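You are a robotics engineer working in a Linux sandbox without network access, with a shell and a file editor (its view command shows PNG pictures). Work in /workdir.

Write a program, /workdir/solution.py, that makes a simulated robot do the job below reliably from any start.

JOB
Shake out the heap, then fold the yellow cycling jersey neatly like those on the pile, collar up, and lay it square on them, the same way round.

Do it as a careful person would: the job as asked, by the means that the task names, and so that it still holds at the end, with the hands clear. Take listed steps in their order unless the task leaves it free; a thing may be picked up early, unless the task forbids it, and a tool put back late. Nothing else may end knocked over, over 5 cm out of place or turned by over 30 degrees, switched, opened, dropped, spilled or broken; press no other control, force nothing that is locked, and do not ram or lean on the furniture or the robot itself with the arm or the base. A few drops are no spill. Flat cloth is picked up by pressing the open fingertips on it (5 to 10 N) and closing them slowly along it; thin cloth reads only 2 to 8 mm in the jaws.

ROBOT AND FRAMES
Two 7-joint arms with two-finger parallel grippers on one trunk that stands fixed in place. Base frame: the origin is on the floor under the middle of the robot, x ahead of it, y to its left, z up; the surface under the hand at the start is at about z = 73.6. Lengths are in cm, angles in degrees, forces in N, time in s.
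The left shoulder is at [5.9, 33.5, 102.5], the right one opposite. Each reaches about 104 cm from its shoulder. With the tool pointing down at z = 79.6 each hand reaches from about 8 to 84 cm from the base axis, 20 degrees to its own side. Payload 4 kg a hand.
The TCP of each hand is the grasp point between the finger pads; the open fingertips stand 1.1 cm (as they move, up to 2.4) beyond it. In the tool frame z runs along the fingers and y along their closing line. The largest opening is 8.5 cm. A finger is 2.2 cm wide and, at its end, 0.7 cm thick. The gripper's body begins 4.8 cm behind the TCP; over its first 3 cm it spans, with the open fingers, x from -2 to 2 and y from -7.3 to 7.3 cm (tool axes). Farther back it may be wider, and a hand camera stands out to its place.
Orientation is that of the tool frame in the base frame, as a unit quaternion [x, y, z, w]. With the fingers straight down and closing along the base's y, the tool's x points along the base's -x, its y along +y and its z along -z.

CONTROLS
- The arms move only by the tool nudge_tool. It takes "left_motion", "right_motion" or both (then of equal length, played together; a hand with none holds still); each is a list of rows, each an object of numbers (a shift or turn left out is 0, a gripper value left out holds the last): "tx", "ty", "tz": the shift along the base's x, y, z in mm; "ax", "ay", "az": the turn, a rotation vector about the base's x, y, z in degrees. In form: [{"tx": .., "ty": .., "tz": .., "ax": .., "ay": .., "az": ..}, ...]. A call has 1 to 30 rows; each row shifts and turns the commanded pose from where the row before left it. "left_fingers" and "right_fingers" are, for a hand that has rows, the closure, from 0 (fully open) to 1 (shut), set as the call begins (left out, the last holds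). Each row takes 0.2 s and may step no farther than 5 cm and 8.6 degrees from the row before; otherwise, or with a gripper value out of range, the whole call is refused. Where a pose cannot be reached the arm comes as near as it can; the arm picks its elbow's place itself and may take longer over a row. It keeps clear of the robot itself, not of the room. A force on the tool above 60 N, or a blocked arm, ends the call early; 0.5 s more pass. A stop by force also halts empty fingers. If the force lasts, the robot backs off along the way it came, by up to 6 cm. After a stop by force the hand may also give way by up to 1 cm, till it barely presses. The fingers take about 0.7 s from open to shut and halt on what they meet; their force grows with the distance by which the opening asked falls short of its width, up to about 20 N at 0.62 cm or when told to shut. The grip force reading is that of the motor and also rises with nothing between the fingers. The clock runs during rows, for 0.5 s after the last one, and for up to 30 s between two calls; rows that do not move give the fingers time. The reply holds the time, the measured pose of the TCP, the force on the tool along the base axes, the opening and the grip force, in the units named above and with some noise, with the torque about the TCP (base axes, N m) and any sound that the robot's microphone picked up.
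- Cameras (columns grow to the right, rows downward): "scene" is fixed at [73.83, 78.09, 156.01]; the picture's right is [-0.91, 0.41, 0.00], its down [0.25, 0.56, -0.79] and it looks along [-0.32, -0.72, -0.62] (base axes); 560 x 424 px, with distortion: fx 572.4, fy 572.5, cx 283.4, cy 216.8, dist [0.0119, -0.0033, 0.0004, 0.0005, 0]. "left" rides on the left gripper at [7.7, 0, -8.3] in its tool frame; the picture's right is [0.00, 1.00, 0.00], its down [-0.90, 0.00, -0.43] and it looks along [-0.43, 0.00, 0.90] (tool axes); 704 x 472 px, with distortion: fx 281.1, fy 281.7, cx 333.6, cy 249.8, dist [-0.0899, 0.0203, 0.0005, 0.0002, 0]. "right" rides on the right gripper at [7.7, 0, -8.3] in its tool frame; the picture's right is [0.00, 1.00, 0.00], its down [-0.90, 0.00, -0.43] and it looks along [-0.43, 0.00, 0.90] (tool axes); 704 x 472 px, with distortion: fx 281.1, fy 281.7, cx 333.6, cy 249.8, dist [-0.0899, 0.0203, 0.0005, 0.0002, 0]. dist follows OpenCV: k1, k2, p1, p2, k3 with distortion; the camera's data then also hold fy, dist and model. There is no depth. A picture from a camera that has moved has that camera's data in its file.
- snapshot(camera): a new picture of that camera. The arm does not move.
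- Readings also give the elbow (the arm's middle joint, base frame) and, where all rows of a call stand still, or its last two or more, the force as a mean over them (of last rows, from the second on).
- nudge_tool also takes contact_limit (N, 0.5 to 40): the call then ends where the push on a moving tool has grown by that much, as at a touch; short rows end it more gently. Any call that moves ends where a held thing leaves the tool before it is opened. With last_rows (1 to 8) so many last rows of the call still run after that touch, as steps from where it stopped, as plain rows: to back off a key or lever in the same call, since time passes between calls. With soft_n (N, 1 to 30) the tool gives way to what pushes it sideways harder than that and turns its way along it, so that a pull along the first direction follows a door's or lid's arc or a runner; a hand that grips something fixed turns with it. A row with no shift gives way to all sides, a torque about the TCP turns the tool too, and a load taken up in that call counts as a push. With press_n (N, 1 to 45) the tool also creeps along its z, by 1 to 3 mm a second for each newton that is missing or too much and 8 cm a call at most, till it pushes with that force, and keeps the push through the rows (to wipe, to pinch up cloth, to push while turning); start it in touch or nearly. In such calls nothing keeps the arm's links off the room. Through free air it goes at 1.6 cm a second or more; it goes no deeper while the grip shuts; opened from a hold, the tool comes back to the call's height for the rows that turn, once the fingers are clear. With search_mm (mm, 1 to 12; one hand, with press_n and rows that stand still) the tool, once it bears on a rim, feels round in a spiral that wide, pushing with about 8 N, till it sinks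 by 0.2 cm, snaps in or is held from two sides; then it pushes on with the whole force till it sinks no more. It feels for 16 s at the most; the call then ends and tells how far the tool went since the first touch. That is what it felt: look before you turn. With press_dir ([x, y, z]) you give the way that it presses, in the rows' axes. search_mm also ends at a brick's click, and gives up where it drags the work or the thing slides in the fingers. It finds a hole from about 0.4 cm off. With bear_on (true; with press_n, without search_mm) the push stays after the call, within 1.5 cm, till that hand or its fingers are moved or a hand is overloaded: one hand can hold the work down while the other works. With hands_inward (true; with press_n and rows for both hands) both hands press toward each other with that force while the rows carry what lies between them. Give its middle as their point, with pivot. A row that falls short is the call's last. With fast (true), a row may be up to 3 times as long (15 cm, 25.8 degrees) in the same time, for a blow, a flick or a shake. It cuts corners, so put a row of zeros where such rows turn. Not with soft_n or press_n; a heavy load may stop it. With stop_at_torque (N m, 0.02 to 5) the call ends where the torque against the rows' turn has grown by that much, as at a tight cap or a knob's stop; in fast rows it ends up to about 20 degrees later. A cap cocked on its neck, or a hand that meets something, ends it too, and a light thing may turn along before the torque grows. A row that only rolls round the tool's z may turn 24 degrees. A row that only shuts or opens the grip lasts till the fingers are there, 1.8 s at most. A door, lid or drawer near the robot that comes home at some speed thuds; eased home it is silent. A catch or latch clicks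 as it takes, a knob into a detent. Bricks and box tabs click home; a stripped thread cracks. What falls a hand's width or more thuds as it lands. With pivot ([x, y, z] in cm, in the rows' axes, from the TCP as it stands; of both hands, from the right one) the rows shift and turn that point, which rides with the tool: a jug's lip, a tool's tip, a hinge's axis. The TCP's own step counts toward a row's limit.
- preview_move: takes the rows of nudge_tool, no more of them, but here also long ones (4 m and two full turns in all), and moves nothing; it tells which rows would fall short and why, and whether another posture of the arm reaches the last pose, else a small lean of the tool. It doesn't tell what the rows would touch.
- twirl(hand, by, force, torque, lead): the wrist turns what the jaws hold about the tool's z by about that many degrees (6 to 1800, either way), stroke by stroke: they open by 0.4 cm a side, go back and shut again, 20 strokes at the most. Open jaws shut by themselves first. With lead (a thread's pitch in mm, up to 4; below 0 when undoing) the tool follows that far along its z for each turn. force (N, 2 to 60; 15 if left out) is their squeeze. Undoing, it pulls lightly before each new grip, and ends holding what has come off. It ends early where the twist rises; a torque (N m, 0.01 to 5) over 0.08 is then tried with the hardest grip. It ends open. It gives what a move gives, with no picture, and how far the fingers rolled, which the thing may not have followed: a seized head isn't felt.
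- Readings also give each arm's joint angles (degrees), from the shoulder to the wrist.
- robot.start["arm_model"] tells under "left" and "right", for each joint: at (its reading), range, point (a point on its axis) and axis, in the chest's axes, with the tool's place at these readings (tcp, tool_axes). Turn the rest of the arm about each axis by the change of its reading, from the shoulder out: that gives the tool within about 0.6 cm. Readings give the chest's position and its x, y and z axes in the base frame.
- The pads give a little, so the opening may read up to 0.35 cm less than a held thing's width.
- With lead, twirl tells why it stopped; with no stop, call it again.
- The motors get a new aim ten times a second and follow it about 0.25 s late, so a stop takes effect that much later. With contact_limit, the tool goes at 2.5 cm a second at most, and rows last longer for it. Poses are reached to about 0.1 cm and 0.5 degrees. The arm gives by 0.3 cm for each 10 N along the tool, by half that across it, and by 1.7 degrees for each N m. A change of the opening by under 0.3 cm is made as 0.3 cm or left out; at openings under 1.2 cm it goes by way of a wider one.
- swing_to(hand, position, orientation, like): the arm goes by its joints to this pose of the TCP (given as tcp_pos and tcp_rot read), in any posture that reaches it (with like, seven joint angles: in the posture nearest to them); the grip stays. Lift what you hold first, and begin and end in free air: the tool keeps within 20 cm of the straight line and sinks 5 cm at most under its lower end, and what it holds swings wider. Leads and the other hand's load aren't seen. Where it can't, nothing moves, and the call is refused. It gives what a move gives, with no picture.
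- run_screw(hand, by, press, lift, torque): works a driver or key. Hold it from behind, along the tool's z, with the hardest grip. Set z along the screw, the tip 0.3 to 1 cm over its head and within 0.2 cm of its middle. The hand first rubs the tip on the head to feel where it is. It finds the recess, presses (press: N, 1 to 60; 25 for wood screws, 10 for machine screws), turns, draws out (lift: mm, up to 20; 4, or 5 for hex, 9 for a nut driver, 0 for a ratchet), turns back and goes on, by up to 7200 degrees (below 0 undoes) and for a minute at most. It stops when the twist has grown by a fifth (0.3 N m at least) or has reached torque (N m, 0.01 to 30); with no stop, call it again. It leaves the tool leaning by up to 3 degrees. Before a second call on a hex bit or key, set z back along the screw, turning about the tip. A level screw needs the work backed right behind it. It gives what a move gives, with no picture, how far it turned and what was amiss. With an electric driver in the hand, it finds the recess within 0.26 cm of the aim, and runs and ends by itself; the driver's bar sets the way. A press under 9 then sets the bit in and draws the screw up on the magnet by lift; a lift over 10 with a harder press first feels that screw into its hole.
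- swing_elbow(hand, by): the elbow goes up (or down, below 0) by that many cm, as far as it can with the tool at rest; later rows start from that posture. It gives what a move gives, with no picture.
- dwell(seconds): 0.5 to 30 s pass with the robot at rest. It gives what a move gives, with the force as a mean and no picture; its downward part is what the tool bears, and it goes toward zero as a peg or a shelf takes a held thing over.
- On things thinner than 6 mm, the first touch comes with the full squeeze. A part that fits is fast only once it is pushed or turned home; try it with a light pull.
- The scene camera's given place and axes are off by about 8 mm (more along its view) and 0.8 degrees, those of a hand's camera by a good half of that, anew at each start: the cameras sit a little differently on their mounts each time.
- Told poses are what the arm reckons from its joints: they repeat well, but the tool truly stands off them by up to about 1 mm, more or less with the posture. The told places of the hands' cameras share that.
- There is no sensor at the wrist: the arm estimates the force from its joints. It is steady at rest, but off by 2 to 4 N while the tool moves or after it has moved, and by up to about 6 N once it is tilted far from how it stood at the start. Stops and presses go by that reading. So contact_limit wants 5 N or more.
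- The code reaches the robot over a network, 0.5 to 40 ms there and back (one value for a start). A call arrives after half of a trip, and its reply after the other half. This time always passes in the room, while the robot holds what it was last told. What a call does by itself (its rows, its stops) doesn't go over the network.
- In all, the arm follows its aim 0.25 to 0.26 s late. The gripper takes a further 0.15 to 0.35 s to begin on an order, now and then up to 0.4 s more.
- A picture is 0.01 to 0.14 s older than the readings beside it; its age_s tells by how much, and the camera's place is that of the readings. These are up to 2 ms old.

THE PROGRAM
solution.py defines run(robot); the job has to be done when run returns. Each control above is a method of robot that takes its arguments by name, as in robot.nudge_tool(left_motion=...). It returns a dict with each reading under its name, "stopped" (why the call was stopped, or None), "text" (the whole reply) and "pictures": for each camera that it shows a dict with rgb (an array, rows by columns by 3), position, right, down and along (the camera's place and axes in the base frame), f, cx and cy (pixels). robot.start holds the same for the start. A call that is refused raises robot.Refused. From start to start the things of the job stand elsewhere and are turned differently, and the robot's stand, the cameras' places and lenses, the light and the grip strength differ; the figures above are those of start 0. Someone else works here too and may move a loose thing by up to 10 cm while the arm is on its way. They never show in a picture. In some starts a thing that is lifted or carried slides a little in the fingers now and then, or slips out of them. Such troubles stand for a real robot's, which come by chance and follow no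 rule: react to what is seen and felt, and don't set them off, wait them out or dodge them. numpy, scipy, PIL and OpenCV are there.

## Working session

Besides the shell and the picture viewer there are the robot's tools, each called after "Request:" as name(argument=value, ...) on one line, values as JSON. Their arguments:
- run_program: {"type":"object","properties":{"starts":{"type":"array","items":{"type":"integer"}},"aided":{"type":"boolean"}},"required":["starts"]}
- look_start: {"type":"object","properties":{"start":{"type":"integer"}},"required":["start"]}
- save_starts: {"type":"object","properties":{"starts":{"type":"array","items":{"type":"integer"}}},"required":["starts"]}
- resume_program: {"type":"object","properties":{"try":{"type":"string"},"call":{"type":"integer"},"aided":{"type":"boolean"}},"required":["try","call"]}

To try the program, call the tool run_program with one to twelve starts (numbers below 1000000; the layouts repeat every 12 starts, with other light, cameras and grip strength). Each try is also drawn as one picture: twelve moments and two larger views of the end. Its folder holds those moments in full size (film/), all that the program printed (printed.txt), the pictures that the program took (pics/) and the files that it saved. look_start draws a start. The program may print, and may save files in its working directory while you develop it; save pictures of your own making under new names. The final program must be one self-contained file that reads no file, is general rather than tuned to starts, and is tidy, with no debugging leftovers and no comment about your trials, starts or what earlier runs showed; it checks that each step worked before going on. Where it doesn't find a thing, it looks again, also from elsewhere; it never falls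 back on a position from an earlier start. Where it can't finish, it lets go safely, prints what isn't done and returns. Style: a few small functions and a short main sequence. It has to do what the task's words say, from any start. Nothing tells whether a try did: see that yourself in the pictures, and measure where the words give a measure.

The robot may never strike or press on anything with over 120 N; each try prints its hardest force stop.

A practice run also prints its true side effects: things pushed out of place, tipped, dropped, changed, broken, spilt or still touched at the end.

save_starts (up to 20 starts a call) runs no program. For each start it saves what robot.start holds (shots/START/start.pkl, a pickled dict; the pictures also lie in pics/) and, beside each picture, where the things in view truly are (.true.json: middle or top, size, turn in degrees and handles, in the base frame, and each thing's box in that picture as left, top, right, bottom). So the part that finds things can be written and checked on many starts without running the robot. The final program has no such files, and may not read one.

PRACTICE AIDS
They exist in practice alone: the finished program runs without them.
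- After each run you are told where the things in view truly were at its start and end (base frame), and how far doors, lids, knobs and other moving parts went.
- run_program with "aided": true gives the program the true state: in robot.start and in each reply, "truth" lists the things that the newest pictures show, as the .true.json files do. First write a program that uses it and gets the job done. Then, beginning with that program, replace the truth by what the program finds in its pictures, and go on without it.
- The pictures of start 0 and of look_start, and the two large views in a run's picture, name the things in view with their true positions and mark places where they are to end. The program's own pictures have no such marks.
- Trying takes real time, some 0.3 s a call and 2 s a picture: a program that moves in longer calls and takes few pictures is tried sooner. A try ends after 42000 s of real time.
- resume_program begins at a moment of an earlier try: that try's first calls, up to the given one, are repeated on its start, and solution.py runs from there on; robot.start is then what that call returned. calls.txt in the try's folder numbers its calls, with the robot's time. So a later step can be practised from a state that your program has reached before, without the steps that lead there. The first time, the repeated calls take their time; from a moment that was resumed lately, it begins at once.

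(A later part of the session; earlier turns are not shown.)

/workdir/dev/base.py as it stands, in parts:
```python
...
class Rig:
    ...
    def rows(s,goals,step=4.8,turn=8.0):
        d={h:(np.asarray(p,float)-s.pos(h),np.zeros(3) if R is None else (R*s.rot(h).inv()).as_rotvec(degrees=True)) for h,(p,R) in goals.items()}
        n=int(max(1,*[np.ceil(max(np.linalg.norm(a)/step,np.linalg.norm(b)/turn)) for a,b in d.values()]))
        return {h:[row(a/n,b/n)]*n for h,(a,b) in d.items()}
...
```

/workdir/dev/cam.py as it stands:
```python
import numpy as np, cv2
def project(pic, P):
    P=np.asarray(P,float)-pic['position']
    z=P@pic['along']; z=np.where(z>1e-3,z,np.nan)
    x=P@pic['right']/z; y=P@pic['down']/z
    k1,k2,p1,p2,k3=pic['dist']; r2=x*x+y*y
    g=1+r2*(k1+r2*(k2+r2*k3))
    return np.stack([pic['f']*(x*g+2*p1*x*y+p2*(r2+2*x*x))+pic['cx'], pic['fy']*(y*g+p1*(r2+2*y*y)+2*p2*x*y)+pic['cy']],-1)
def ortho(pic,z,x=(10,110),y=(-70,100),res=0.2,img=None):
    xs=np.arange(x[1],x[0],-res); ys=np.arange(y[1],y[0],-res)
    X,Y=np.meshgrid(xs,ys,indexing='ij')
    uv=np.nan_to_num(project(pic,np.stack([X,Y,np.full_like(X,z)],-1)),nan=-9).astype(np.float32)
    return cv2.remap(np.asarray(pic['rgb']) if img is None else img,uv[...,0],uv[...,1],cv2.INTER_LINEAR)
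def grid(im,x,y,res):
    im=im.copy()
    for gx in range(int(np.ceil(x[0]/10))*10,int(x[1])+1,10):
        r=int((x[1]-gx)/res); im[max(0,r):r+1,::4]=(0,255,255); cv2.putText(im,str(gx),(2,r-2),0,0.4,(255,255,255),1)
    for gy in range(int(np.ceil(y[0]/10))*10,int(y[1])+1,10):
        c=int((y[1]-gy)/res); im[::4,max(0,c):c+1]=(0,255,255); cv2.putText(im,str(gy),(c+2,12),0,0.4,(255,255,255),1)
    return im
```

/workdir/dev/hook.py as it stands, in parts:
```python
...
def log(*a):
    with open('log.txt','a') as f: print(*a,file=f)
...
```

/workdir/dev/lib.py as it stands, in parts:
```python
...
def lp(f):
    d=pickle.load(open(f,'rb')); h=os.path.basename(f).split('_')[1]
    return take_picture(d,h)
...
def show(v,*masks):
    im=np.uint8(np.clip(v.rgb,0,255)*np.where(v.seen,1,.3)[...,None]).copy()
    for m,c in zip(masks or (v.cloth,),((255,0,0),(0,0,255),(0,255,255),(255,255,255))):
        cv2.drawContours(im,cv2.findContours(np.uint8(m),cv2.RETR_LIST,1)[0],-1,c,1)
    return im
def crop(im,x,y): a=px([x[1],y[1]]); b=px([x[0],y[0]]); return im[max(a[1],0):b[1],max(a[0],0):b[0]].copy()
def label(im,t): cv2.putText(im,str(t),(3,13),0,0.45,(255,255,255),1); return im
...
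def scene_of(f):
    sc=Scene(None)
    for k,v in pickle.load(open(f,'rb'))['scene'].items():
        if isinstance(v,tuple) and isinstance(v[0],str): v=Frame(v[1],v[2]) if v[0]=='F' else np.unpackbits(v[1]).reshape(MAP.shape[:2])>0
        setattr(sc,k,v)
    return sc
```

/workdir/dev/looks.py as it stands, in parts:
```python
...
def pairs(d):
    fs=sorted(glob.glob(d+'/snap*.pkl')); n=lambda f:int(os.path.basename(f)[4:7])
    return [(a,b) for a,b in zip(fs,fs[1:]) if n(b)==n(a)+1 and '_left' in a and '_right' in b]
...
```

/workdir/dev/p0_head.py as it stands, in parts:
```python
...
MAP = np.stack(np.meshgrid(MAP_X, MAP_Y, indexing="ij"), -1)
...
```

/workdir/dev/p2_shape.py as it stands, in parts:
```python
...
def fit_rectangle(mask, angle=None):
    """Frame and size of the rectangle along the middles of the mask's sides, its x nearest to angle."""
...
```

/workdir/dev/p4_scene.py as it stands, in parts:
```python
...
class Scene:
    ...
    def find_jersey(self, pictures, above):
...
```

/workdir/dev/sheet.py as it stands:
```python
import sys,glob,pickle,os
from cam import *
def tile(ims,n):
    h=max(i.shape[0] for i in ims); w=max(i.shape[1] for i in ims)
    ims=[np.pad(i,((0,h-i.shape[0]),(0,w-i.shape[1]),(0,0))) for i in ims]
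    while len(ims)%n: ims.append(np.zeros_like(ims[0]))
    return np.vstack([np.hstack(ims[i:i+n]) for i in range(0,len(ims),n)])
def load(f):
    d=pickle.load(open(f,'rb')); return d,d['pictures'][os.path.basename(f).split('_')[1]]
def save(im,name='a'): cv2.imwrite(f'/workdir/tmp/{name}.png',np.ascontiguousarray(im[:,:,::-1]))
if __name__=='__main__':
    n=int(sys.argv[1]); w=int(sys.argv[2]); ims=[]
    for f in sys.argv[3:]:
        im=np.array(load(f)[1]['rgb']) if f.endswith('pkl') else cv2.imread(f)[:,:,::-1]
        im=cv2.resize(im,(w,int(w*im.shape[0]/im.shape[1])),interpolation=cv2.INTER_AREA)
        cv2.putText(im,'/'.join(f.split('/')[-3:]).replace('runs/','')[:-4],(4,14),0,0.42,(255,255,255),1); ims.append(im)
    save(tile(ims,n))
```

```bash
cd /workdir/dev; SL=2,None K=0.75 C=2 python3 looks.py 010 12 13 14 15 16 17 18 19 20 21; grep -c MOVED ../runs/010*/log.txt; grep -h "STOP\|REFUSED" ../runs/010*/log.txt | cut -c1-250
```

```text
../runs/010_start12/log.txt:0
../runs/010_start13/log.txt:0
../runs/010_start14/log.txt:0
../runs/010_start15/log.txt:0
../runs/010_start16/log.txt:0
../runs/010_start17/log.txt:0
../runs/010_start18/log.txt:0
../runs/010_start19/log.txt:0
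../runs/010_start20/log.txt:0
../runs/010_start21/log.txt:0
../runs/010_start22/log.txt:0
../runs/010_start23/log.txt:0
  #7 [23s t=25.5] nudge_tool {'left_motion': 2, 'contact_limit': 6} STOP stopped in row 2 (left hand): the force on the tool changed by as much as was asked; the commanded pose now li 
  #7 [24s t=24.8] nudge_tool {'left_motion': 2, 'contact_limit': 6} STOP stopped in row 2 (left hand): the force on the tool changed by as much as was asked; the commanded pose now li 
  #7 [24s t=24.5] nudge_tool {'left_motion': 2, 'contact_limit': 6} STOP stopped in row 2 (left hand): the force on the tool changed by as much as was asked; the commanded pose now li 
  REFUSED swing_to right [87. -6. 88.] it found no way there; nothing moved
  REFUSED swing_to left [89.  6. 88.] it found no way there; nothing moved
  #7 [23s t=24.5] nudge_tool {'left_motion': 2, 'contact_limit': 6} STOP stopped in row 2 (left hand): the force on the tool changed by as much as was asked; the commanded pose now li 
  REFUSED swing_to left [81. 37. 89.] it found no way there; nothing moved
  REFUSED swing_to right [82. 27. 88.] it found no way there; nothing moved
  #7 [22s t=26.0] nudge_tool {'left_motion': 2, 'contact_limit': 6} STOP stopped in row 2 (left hand): the force on the tool changed by as much as was asked; the commanded pose now li 
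  #7 [25s t=25.3] nudge_tool {'left_motion': 2, 'contact_limit': 6} STOP stopped in row 1 (left hand): the force on the tool changed by as much as was asked; the commanded pose now li 
  #7 [20s t=25.8] nudge_tool {'left_motion': 2, 'contact_limit': 6} STOP stopped in row 2 (left hand): the force on the tool changed by as much as was asked; the commanded pose now li 
  REFUSED swing_to right [47. 35. 88.] it found no way there; nothing moved
  REFUSED swing_to left [81. 31. 88.] it found no way there; nothing moved
  #7 [24s t=23.9] nudge_tool {'left_motion': 2, 'contact_limit': 6} STOP stopped in row 1 (left hand): the force on the tool changed by as much as was asked; the commanded pose now li 
  REFUSED swing_to left [ 35. -18.  89.] it found no way there; nothing moved
  REFUSED swing_to right [ 69. -13.  89.] it found no way there; nothing moved
  REFUSED swing_to right [68. -5. 89.] it found no way there; nothing moved
  REFUSED swing_to left [69.  9. 89.] it found no way there; nothing moved
  #7 [23s t=25.8] nudge_tool {'left_motion': 2, 'contact_limit': 6} STOP stopped in row 2 (left hand): the force on the tool changed by as much as was asked; the commanded pose now li 
  REFUSED swing_to right [42. 30. 88.] it found no way there; nothing moved
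  REFUSED swing_to left [76. 24. 87.] it found no way there; nothing moved
  #176 [4593s t=404.2] nudge_tool {'left_motion': 7, 'right_motion': 7} STOP stopped in row 5 (right hand): the held thing left the tool; the commanded pose is now the measured one 
  #7 [23s t=25.1] nudge_tool {'left_motion': 2, 'contact_limit': 6} STOP stopped in row 1 (left hand): the force on the tool changed by as much as was asked; the commanded pose now li 
  #7 [25s t=25.6] nudge_tool {'left_motion': 2, 'contact_limit': 6} STOP stopped in row 2 (left hand): the force on the tool changed by as much as was asked; the commanded pose now li 
  #7 [22s t=24.4] nudge_tool {'left_motion': 2, 'contact_limit': 6} STOP stopped in row 1 (left hand): the force on the tool changed by as much as was asked; the commanded pose now li 
  REFUSED swing_to right [68. -4. 89.] it found no way there; nothing moved
  REFUSED swing_to left [69.  8. 89.] it found no way there; nothing moved
  REFUSED swing_to right [ 40. -11. 122.] it found no way there; nothing moved
  REFUSED swing_to left [ 40.  32. 130.] it found no way there; nothing moved
  REFUSED swing_to right [ 40. -32. 130.] it found no way there; nothing moved
  REFUSED swing_to left [ 40.  14. 122.] it found no way there; nothing moved
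  REFUSED swing_to right [69. -4. 89.] it found no way there; nothing moved
  REFUSED swing_to left [69.  8. 89.] it found no way there; nothing moved
  REFUSED swing_to right [ 40. -11. 122.] it found no way there; nothing moved
  REFUSED swing_to left [ 40.  32. 130.] it found no way there; nothing moved
  REFUSED swing_to right [ 40. -32. 130.] it found no way there; nothing moved
  REFUSED swing_to left [ 40.  14. 122.] it found no way there; nothing moved
  REFUSED swing_to right [69. -4. 89.] it found no way there; nothing moved
  REFUSED swing_to left [69.  8. 89.] it found no way there; nothing moved
  REFUSED swing_to right [69. -4. 89.] it found no way there; nothing moved
  REFUSED swing_to left [69.  8. 89.] it found no way there; nothing moved
  REFUSED swing_to right [ 41. -11. 122.] it found no way there; nothing moved
  REFUSED swing_to left [ 40.  32. 130.] it found no way there; nothing moved
  REFUSED swing_to right [ 40. -32. 130.] it found no way there; nothing moved
  REFUSED swing_to left [ 40.  14. 122.] it found no way there; nothing moved
```

View /workdir/tmp/a.png

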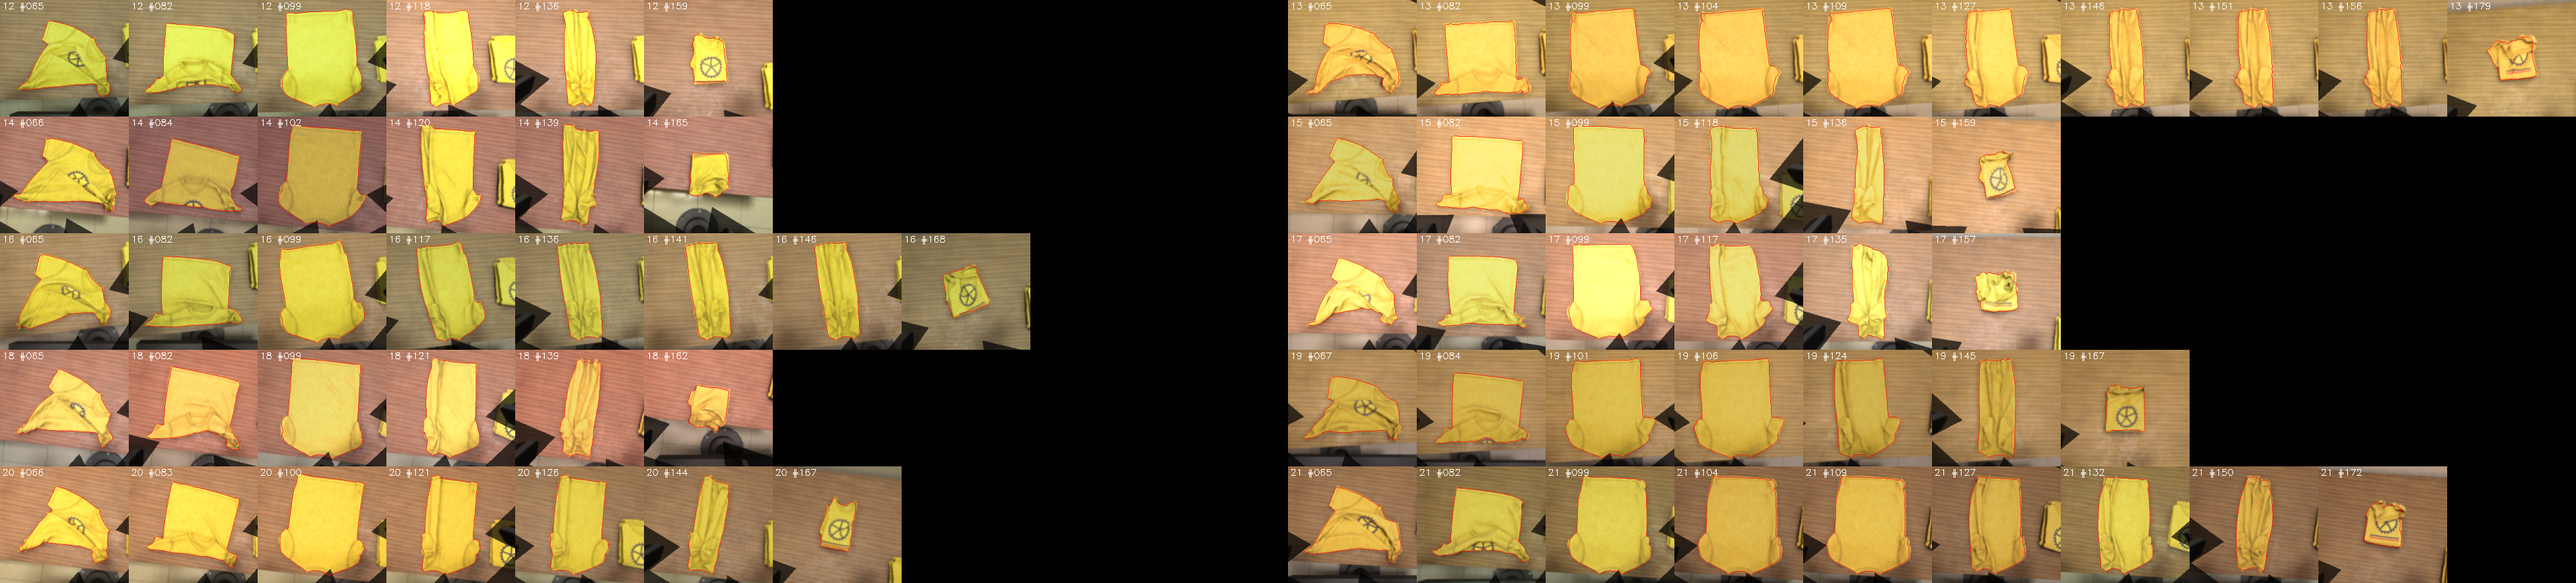

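```bash
cd /workdir/dev; cat > stages.py <<'E'
"""stages.py RUN starts : the last look before each of the named steps, large, with a 5 cm grid of dots"""
from lib import *
import re
from looks import pairs
def before(d,names):
    ps=pairs(d); out=[]
    for m in re.finditer(r'^> (\w+) \(after #(\d+)',open(d+'/log.txt').read(),re.M):
        if m[1] in names:
            c=[p for p in ps if int(os.path.basename(p[1])[4:7])<=int(m[2])]
            if c: a,b=c[-1]; sc=scene_of(b); out.append((m[1],sc,sc.find_jersey([lp(a),lp(b)],0.7),b))
    return out
if __name__=='__main__':
    k=float(os.environ.get('K',1.5)); rows=[]; W=float(os.environ.get('W',23))
    for s in sys.argv[2:]:
        d=f'../runs/{sys.argv[1]}_start{s}'; ims=[]; c=None
        for n,sc,si,f in before(d,os.environ.get('N','fold_side fold_in_half stack').split()):
            p=MAP[si.mask]; c=(p.min(0)+p.max(0))/2 if c is None else c; x,y=c
            v=min(si.views,key=lambda v:v.rgb[si.mask&v.seen].mean()+1000*(~v.seen[si.mask]).mean())
            fr,size=fit_rectangle(si.mask,sc.edge.angle)
            im=show(v,si.mask&False); im[::20,::20]=0
            im=cv2.resize(crop(im,(x-27,x+27),(y-W,y+W)),None,fx=k,fy=k,interpolation=cv2.INTER_CUBIC)
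            ims.append(label(im,f'{s} #{os.path.basename(f)[4:7]} {size.round(1)} {fr.angle:.0f}'))
        if ims: rows.append(tile(ims,len(ims)))
    save(tile(rows,int(os.environ.get('C',1))))
E
C=2 K=1.35 python3 stages.py 010 12 15 19 16 17 20
```

```text
(no output)
```

View /workdir/tmp/a.png

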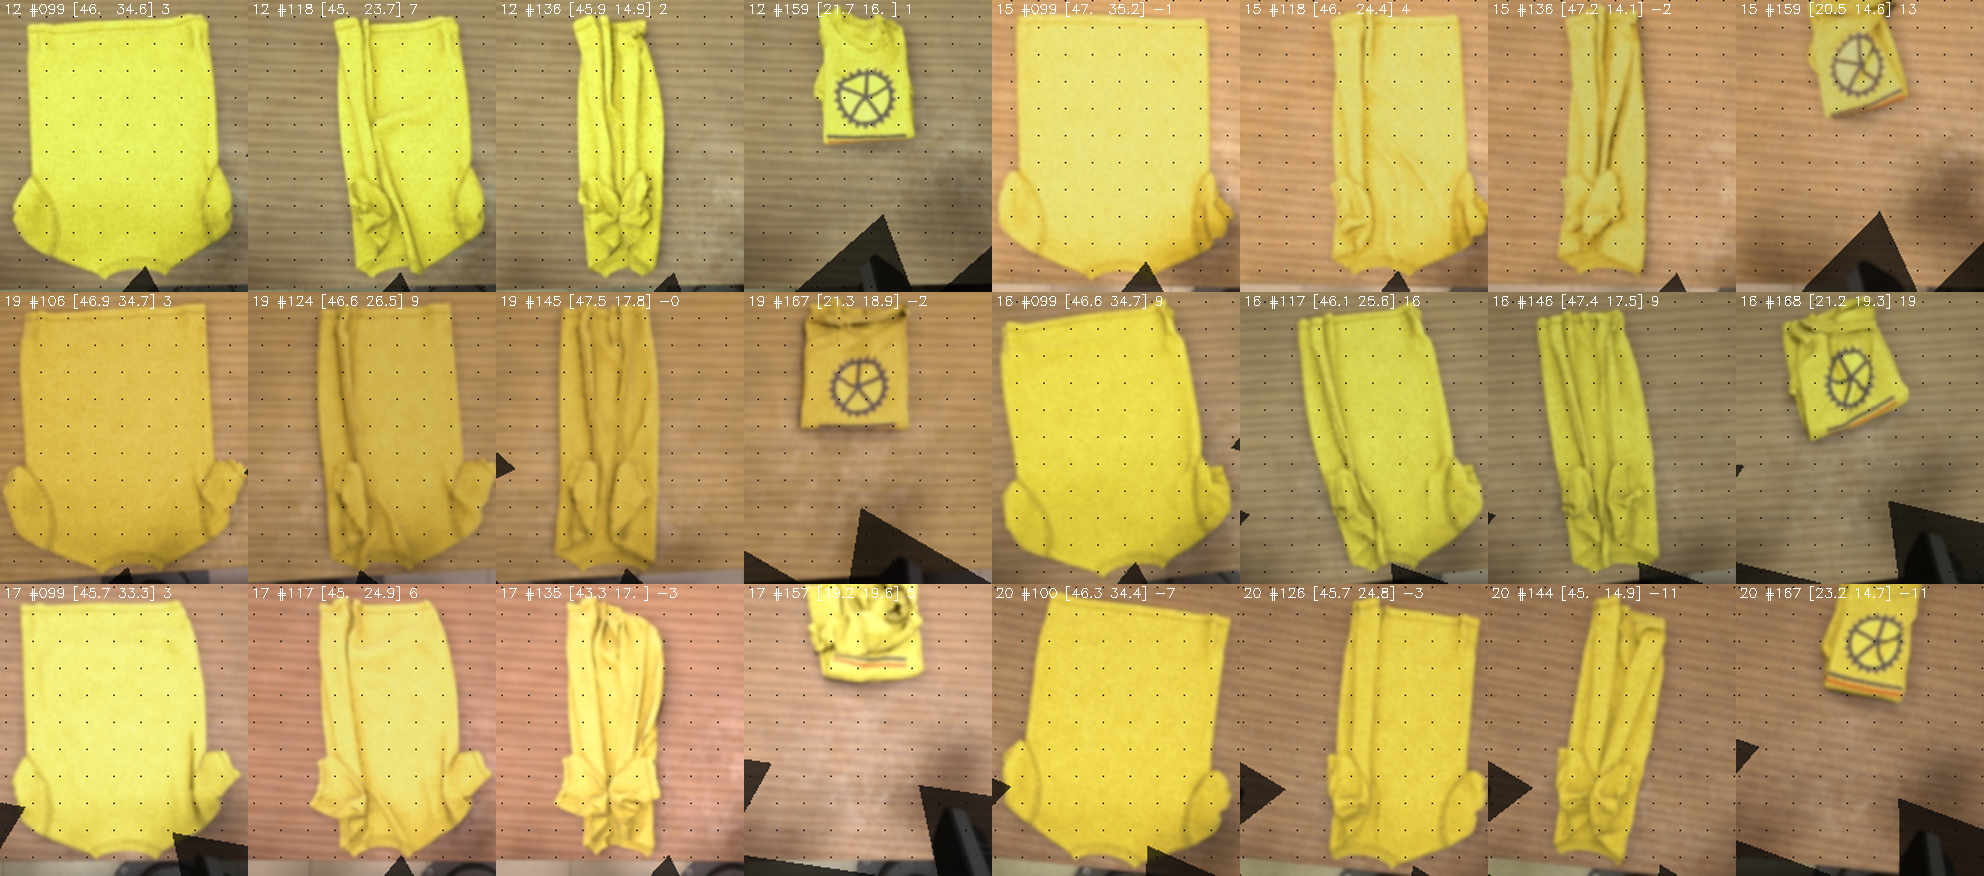

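```bash
cd /workdir/dev; python3 sheet.py 3 640 $(ls ../runs/010_start12/peek* | head -3) $(ls ../runs/010_start19/peek* | head -3) $(ls ../runs/010_start17/peek* | head -3); grep -A48 -m1 "> fold_side" ../runs/010_start12/log.txt | cut -c1-170
```

```text
> fold_side (after #99)
> plan (after #99)
   cost 32 {'left': [70.4, 32.3], 'right': [36.5, 33.2]}
  #100 [3366s t=263.4] swing_to {'hand': 'left'}  
      left: [70.41, 32.32, 87.72] w=8.52 F=[0.5, -0.7, 1.7] q=[2, 54, 3, 52, -2, 74, -92]
  #101 [3368s t=266.8] swing_to {'hand': 'right'}  
      right: [36.53, 32.61, 87.97] w=8.52 F=[0.6, -0.6, 3.2] q=[61, 56, -2, 49, -6, 62, 33]
  #102 snap left
  #103 snap right ([[73.7, 34.2, 73.9], [74.8, 1.4, 73.7], [41.2, 0.4, 73.7], [39.8, 33.3, 73.7]], [28.0, 13.8, 73.8], 0.89, 77.5)
  #104 [3383s t=269.1] nudge_tool {'left_motion': 5, 'right_motion': 5, 'left_fingers': 0.5294117647058824, 'right_fingers': 0.5294117647058824}  
      left: [70.52, 32.24, 76.38] w=4.05 F=[0.2, -0.4, 2.0] q=[1, 62, 1, 57, -1, 62, -93] 
      right: [36.57, 32.51, 76.63] w=4.08 F=[-1.3, -1.3, 3.0] q=[61, 63, -2, 55, -8, 49, 36]
  #105 [3410s t=270.4] nudge_tool {'left_motion': 4, 'right_motion': 4, 'press_n': 8.0}  
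      left: [70.55, 32.25, 76.04] w=4.05 F=[0.5, -1.0, 6.8] q=[1, 62, 1, 57, -1, 61, -93] 
      right: [36.64, 32.7, 76.36] w=4.08 F=[-1.7, -3.0, 5.5] q=[61, 64, -2, 54, -8, 49, 36]
  #106 [3439s t=271.7] nudge_tool {'left_motion': 4, 'right_motion': 4, 'press_n': 8.0}  
      left: [70.56, 32.25, 76.04] w=4.05 F=[0.1, -1.0, 7.9] q=[1, 62, 1, 57, -1, 61, -93] 
      right: [36.74, 32.68, 76.3] w=4.11 F=[-1.7, -3.8, 7.4] q=[61, 64, -2, 54, -8, 49, 36]
  #107 [3572s t=277.2] nudge_tool {'left_motion': 1, 'right_motion': 1, 'press_n': 8.0, 'left_fingers': 1.0, 'right_fingers': 1.0}  
      left: [70.56, 32.25, 76.21] w=0.48 F=[-1.9, -1.0, 7.8] q=[1, 62, 1, 58, -1, 61, -93] 
      right: [36.96, 32.7, 76.47] w=0.44 F=[2.9, -1.9, 7.8] q=[60, 64, -2, 54, -8, 49, 37]
  #108 [3638s t=280.1] nudge_tool {'left_motion': 12, 'right_motion': 12}  
      left: [70.47, 21.51, 76.59] w=0.44 F=[-2.9, 0.6, 8.4] q=[38, 74, 26, 49, 18, 71, -129] 
      right: [37.28, 16.74, 76.51] w=0.44 F=[2.6, 0.1, 13.5] q=[6, 70, -51, 107, -4, -4, 76]
  #111 peek ([[72.0, 26.1, 75.0], [74.8, 1.5, 73.7], [41.2, 0.4, 73.7], [37.5, 21.7, 74.5]], [28.2, 14.2, 73.8], 0.66, 77.6)
  #112 [3682s t=282.4] nudge_tool {'left_motion': 1, 'right_motion': 1, 'left_fingers': 0.6470588235294117, 'right_fingers': 0.6470588235294117}  
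      left: [70.48, 21.5, 76.87] w=3.04 F=[1.5, -0.2, 1.9] q=[38, 74, 27, 49, 18, 71, -129] 
      right: [37.36, 16.79, 76.7] w=3.04 F=[-1.4, -1.4, 5.3] q=[6, 70, -51, 108, -4, -4, 76]
  #113 [3700s t=283.6] nudge_tool {'left_motion': 4, 'right_motion': 4}  
      left: [70.53, 17.49, 89.97] w=3.04 F=[1.6, -0.5, -2.9] q=[39, 66, 27, 39, 18, 86, -121] 
      right: [37.21, 12.5, 89.78] w=3.04 F=[0.3, 2.3, 2.9] q=[-2, 51, -57, 110, -8, 12, 68]
  #114 [3703s t=285.2] nudge_tool {'left_motion': 1, 'right_motion': 1, 'left_fingers': 0.0, 'right_fingers': 0.0}  
      left: [70.52, 17.51, 89.99] w=8.52 F=[1.0, -0.3, -1.2] q=[39, 66, 27, 39, 18, 86, -122] 
      right: [37.22, 12.52, 89.8] w=8.52 F=[1.2, 2.4, 3.0] q=[-2, 51, -57, 110, -8, 12, 68]
  #115 [3707s t=292.0] swing_to {'hand': 'left'}  
      left: [34.78, 22.29, 120.54] w=8.52 F=[-0.7, -1.4, 0.5] q=[21, -20, 1, 99, 0, 74, 1]
  #116 [3710s t=296.1] swing_to {'hand': 'right'}  
      right: [35.15, -1.7, 120.35] w=8.52 F=[-1.5, -3.7, 1.8] q=[44, -8, -2, 94, -1, 60, 1]
  #117 snap left
  #118 snap right ([[72.9, 22.4, 76.1], [74.3, 1.0, 73.7], [41.2, -0.4, 73.7], [37.3, 18.2, 74.8]], [28.4, 10.2, 73.7], 0.6, 78.2)
> fold_side (after #118)
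> plan (after #118)
   cost 49 {'left': [71.6, 0.4], 'right': [38.5, -3.4]}
  #119 [3718s t=304.3] swing_to {'hand': 'right'}  
      right: [38.45, -3.39, 87.76] w=8.52 F=[-0.1, 0.0, 2.6] q=[44, 29, 2, 102, -1, 49, -118]
  #120 [3721s t=308.6] swing_to {'hand': 'left'}  
      left: [71.47, 0.96, 88.0] w=8.52 F=[-0.4, -1.8, 2.0] q=[20, 62, -4, 37, -10, 73, 58]
  #121 snap left
  #122 snap right ([[72.9, 22.4, 76.1], [74.3, 1.0, 73.7], [41.2, -0.4, 73.7], [37.3, 18.2, 74.8]], [28.4, 10.2, 73.7], 0.6, 78.2)
```

View /workdir/tmp/a.png

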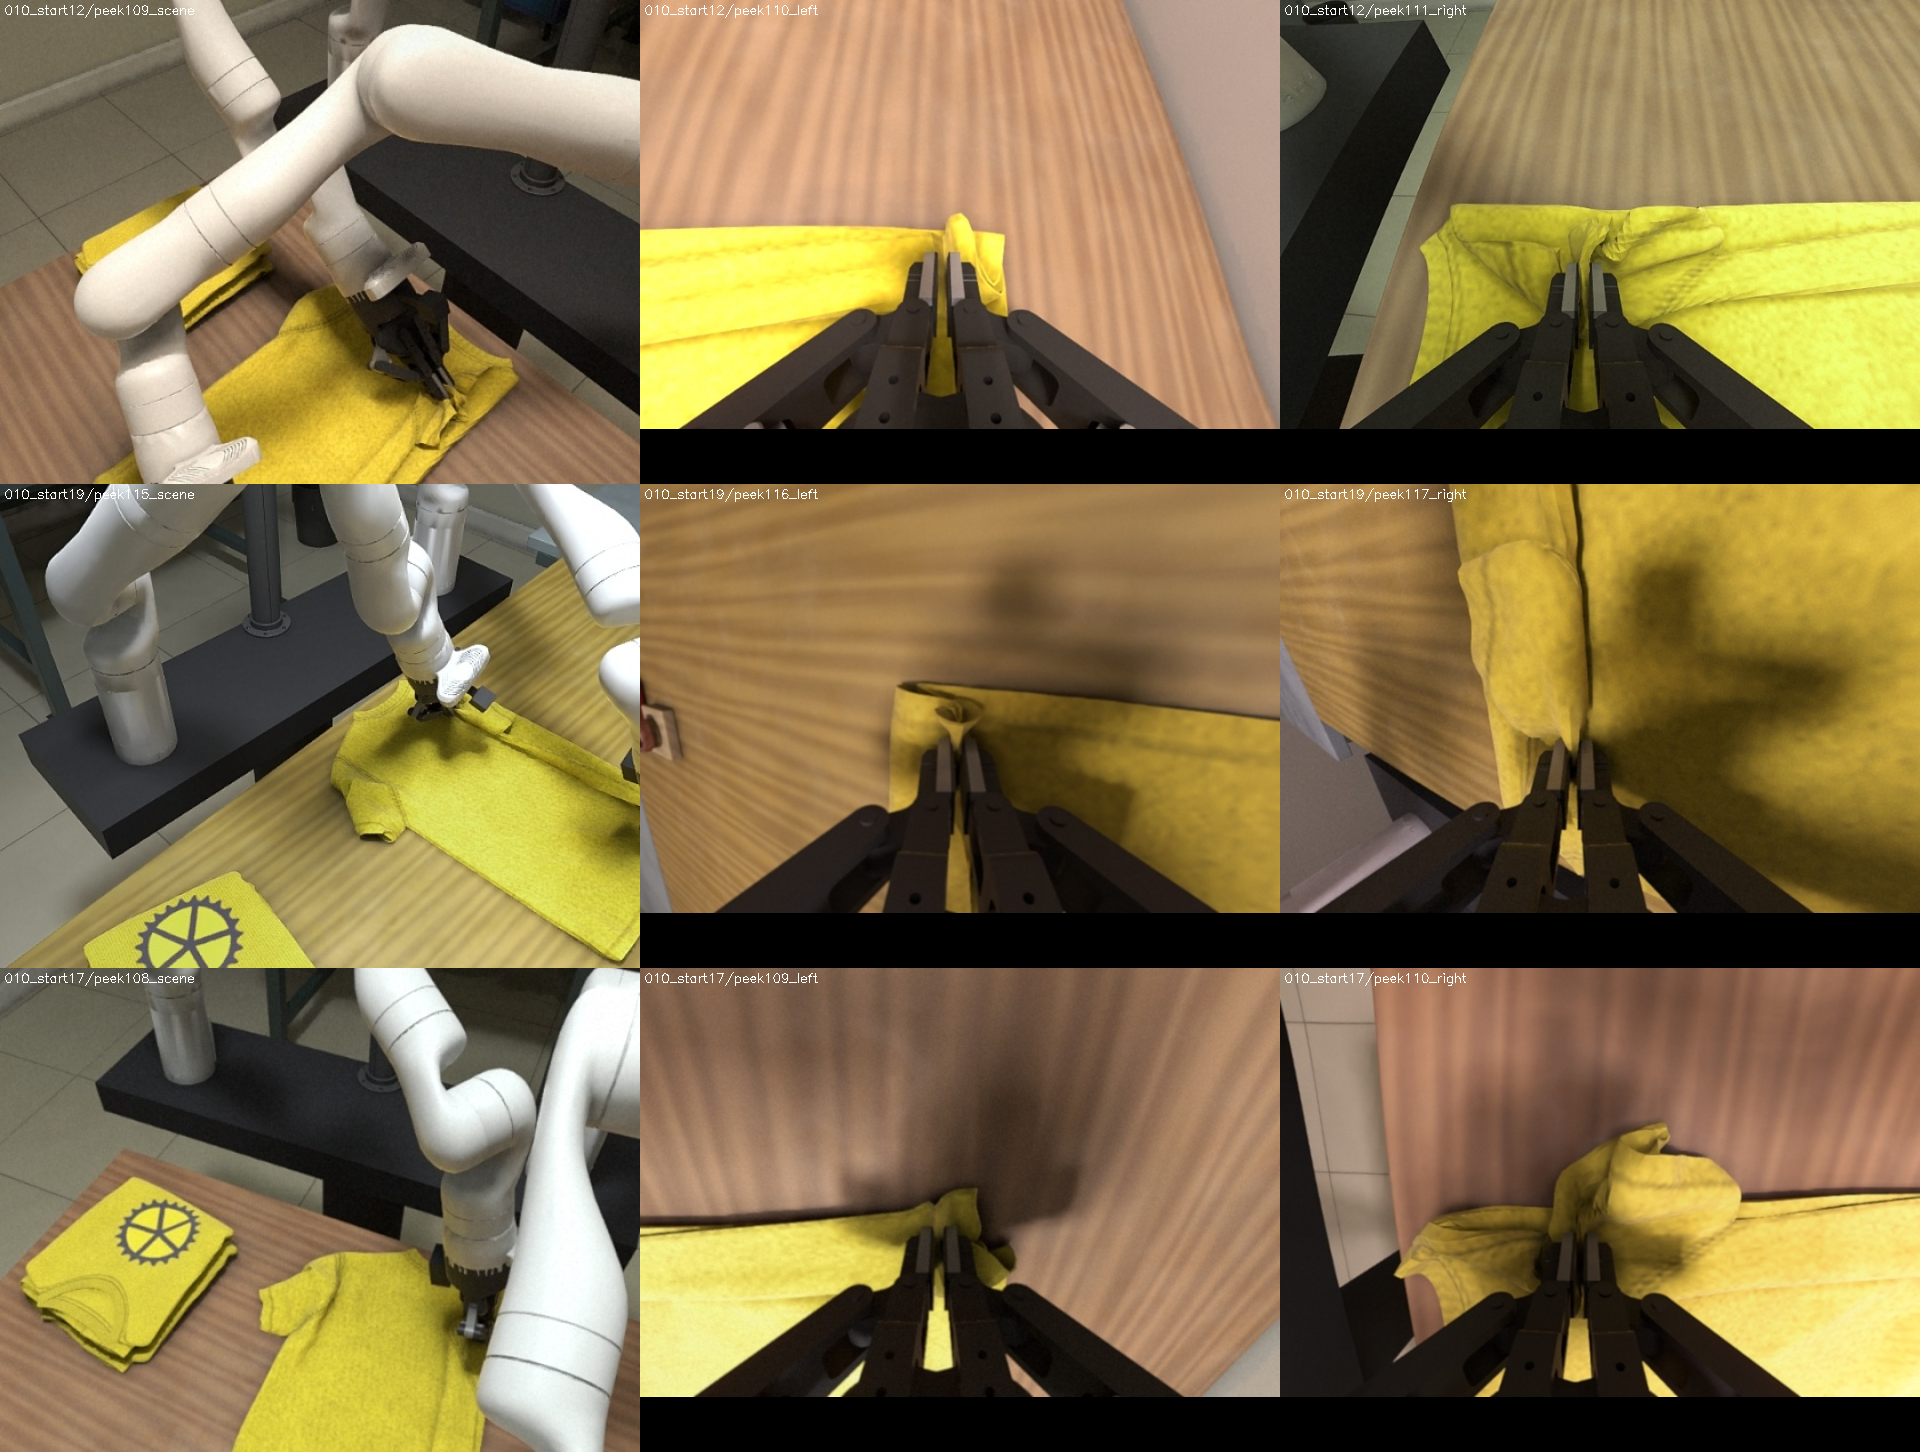

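```bash
cd /workdir/dev; python3 sheet.py 5 400 $(for s in 19 12; do for c in scene left; do ls ../runs/010_start$s/peek*$c* | tail -5; done; done) $(for s in 16 18; do ls ../runs/010_start$s/peek*scene* | tail -5; done) $(for s in 19 12 16 18 14; do ls ../runs/010_start$s/snap* | tail -1; done); for s in 12 13 14 15 16 17 18 19 20 21 23; do echo $s $(grep -A2 "fingers': 1.0" ../runs/010_start$s/log.txt | grep -o "w=[0-9.]*" | tail -n +6); done
```

```text
12 w=0.41 w=0.41 w=0.48 w=0.44 w=0.44 w=0.68 w=0.41 w=0.41 w=0.8 w=0.53
13 w=0.35 w=0.53 w=0.35 w=0.33 w=0.33 w=0.4 w=0.4 w=0.48 w=0.64 w=0.77
14 w=0.36 w=0.41 w=0.2 w=0.44 w=0.44 w=0.36 w=0.59 w=0.71 w=0.88 w=0.95
15 w=0.39 w=0.36 w=0.47 w=0.44 w=0.47 w=0.73 w=0.36 w=0.52 w=0.6 w=0.6
16 w=0.48 w=0.48 w=0.43 w=0.43 w=0.24 w=0.41 w=0.64 w=0.84 w=0.41 w=0.8
17 w=0.35 w=0.6 w=0.47 w=0.4 w=0.33 w=0.65 w=0.75 w=0.68 w=0.75 w=0.8
18 w=0.43 w=0.4 w=0.43 w=0.56 w=0.65 w=0.4 w=0.56 w=0.43 w=0.95 w=0.65
19 w=0.51 w=0.32 w=0.36 w=0.44 w=0.44 w=0.4 w=0.44 w=0.32 w=0.8 w=0.8
20 w=0.35 w=0.32 w=0.53 w=0.45 w=0.63 w=0.32 w=0.49 w=0.63 w=0.63 w=0.38
21 w=0.37 w=0.43 w=0.37 w=0.43 w=0.47 w=0.53 w=0.43 w=0.59 w=0.71 w=0.93
23 w=0.65 w=0.43 w=0.27 w=0.49 w=0.76 w=0.41 w=0.41 w=0.68 w=0.0 w=0.59 w=0.0 w=0.43 w=0.0 w=0.41 w=0.0 w=0.41
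```

View /workdir/tmp/a.png

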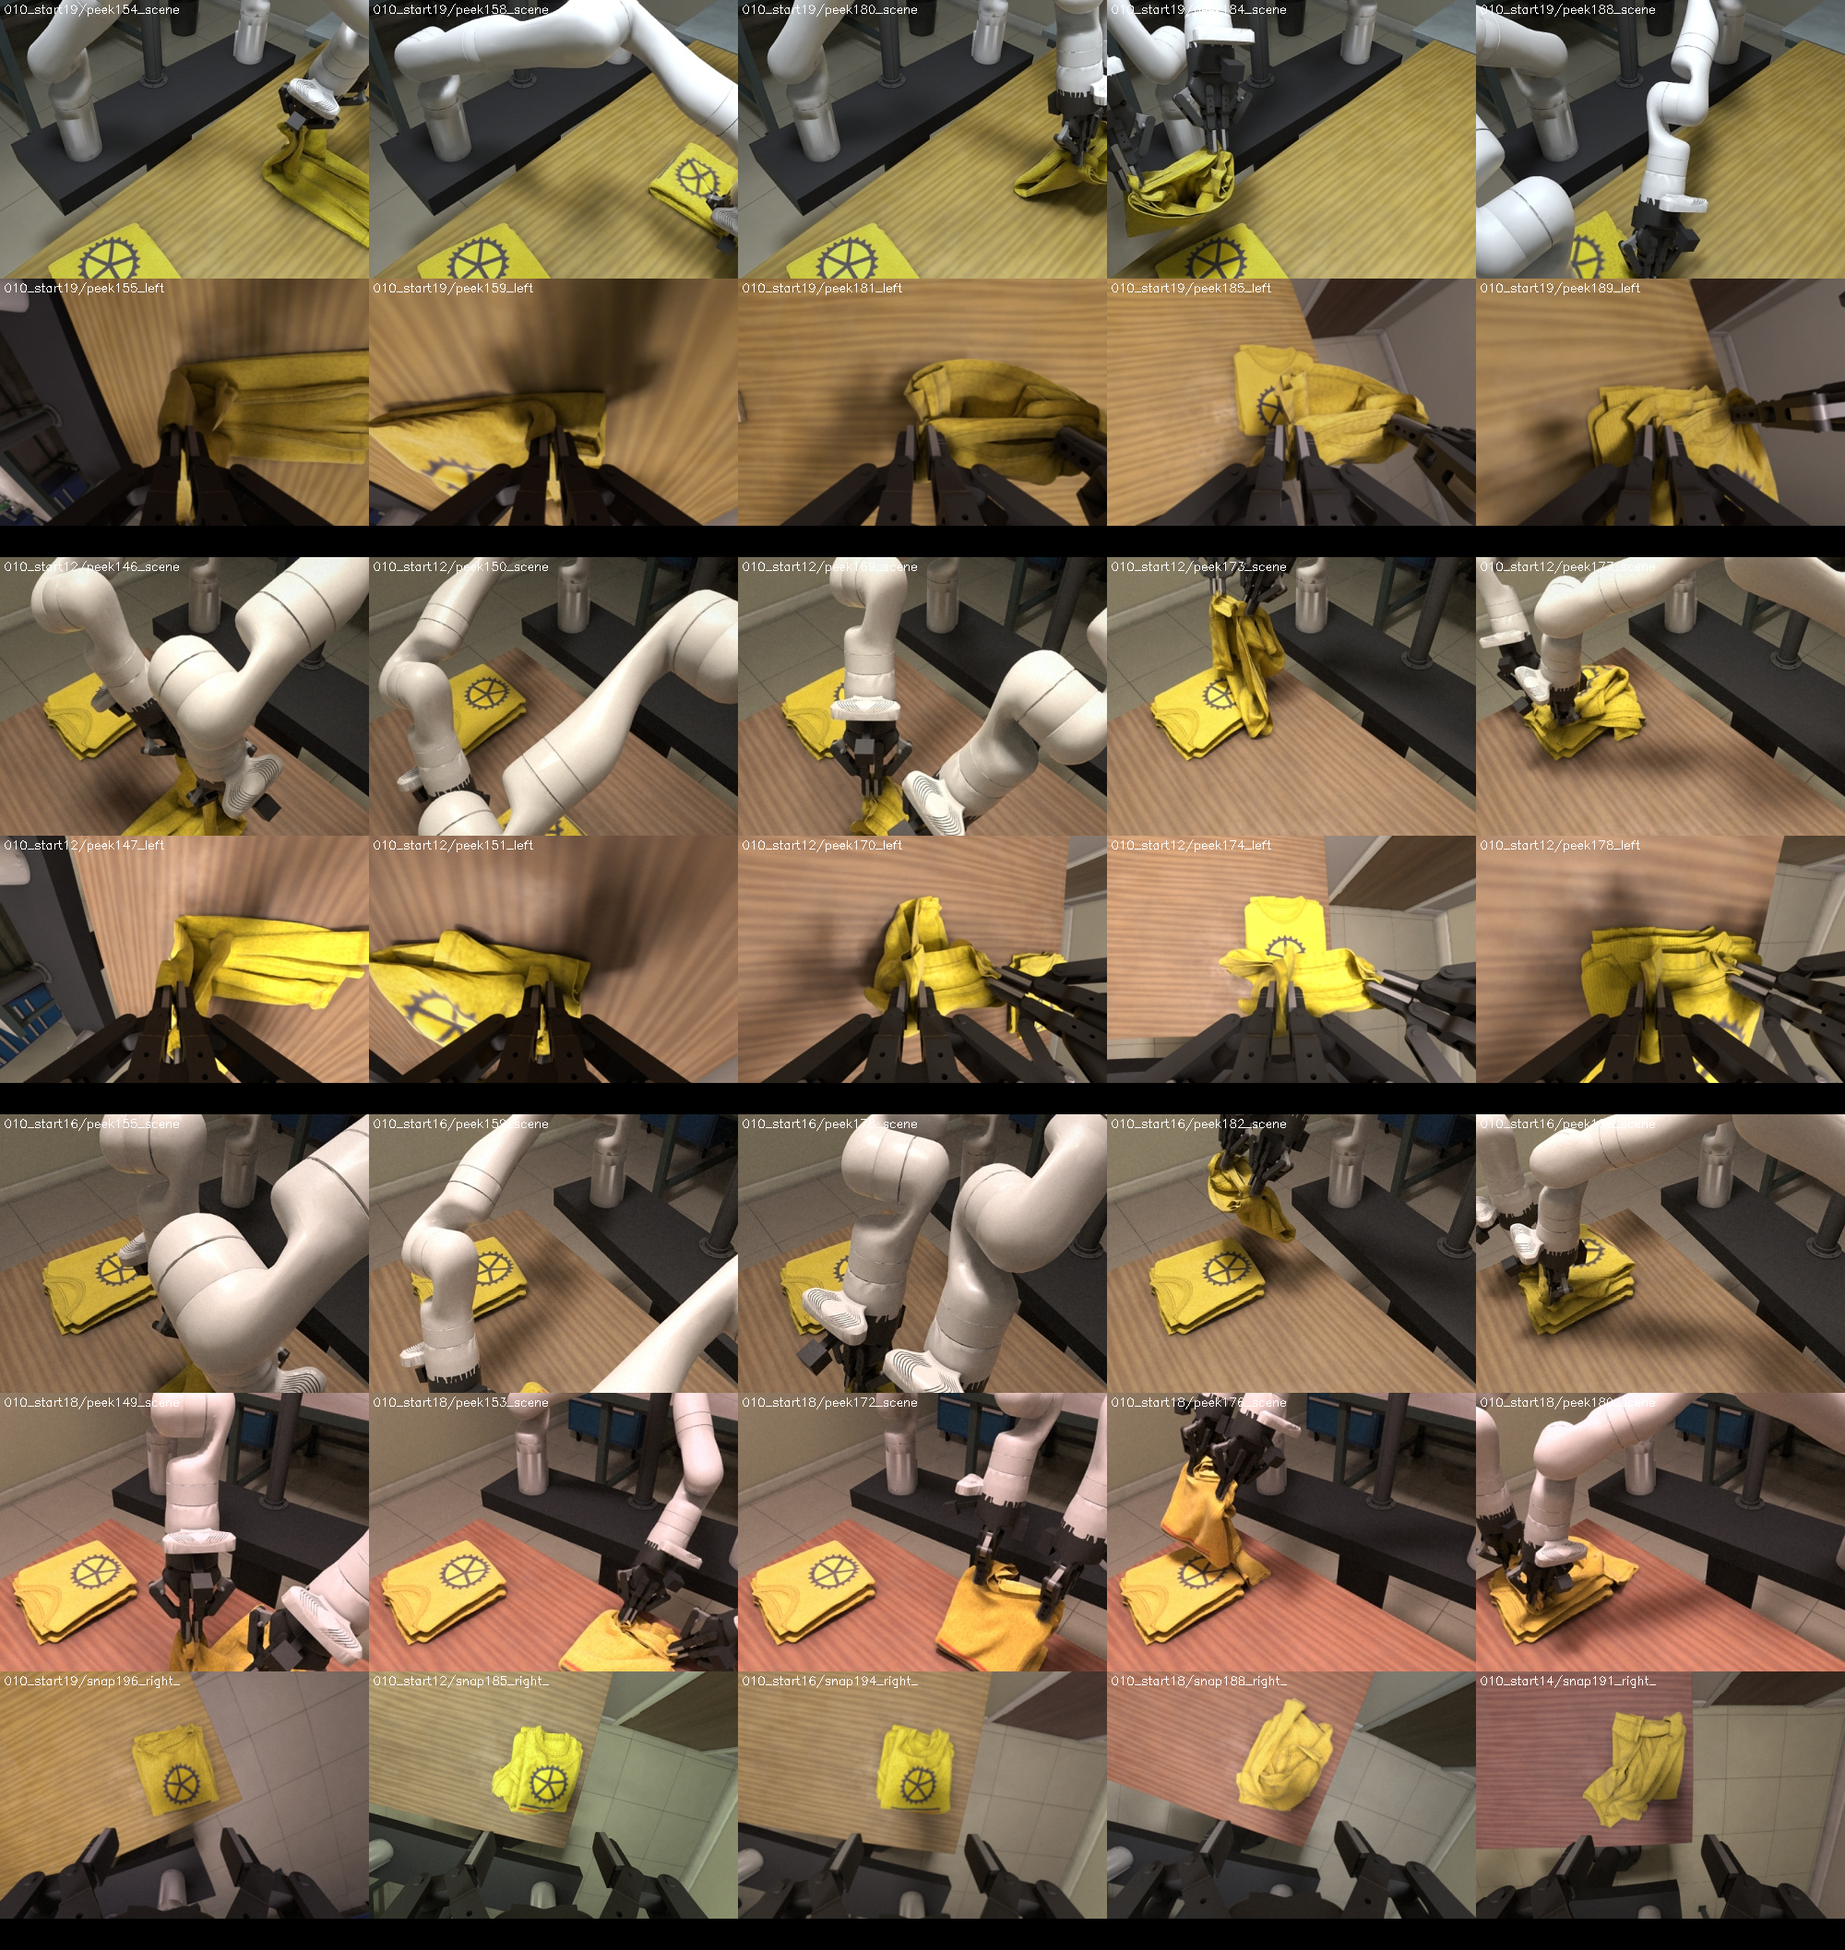

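```bash
cd /workdir/dev; SL=1,2 K=1 C=6 python3 looks.py 010; cp ../tmp/a.png ../tmp/b.png; SL=2,9 K=0.6 C=1 python3 looks.py 010 22 23; python3 - <<'E'
from lib import *
a=cv2.imread('../tmp/a.png')[:,:,::-1]; b=cv2.imread('../tmp/b.png')[:,:,::-1]
c=cv2.resize(lp('../runs/010_start19/snap196_right_.pkl').rgb[90:290,230:430],None,fx=2.2,fy=2.2,interpolation=cv2.INTER_CUBIC)
r=np.zeros((440,b.shape[1],3),np.uint8); r[:a.shape[0],:a.shape[1]]=a; r[:,-440:]=c
save(np.vstack([b,r]))
E
for s in 12 13 14 15; do grep -B1 -m1 "> open_out" ../runs/010_start$s/log.txt | head -1; done
```

```text
  #48 snap right ([[36.4, 36.0, 73.7], [53.1, 22.6, 74.6], [45.1, -2.8, 76.6], [42.7, 29.8, 73.7]], [55.1, 10.8, 73.7], 0.35, 79.0)
  #48 snap right ([[40.0, 31.3, 74.2], [51.5, 14.6, 75.5], [47.1, -9.6, 75.8], [41.4, 23.5, 75.5]], [57.1, 3.2, 74.2], 0.35, 79.6)
  #49 snap right ([[65.1, 25.8, 74.3], [66.7, 6.8, 75.9], [59.5, -19.8, 77.6], [57.2, 18.2, 74.1]], [69.3, -4.8, 74.1], 0.28, 78.3)
  #48 snap right ([[50.1, 55.1, 75.2], [60.9, 34.8, 75.4], [51.3, 12.1, 76.3], [51.5, 47.9, 75.0]], [59.5, 23.6, 74.4], 0.33, 79.0)
```

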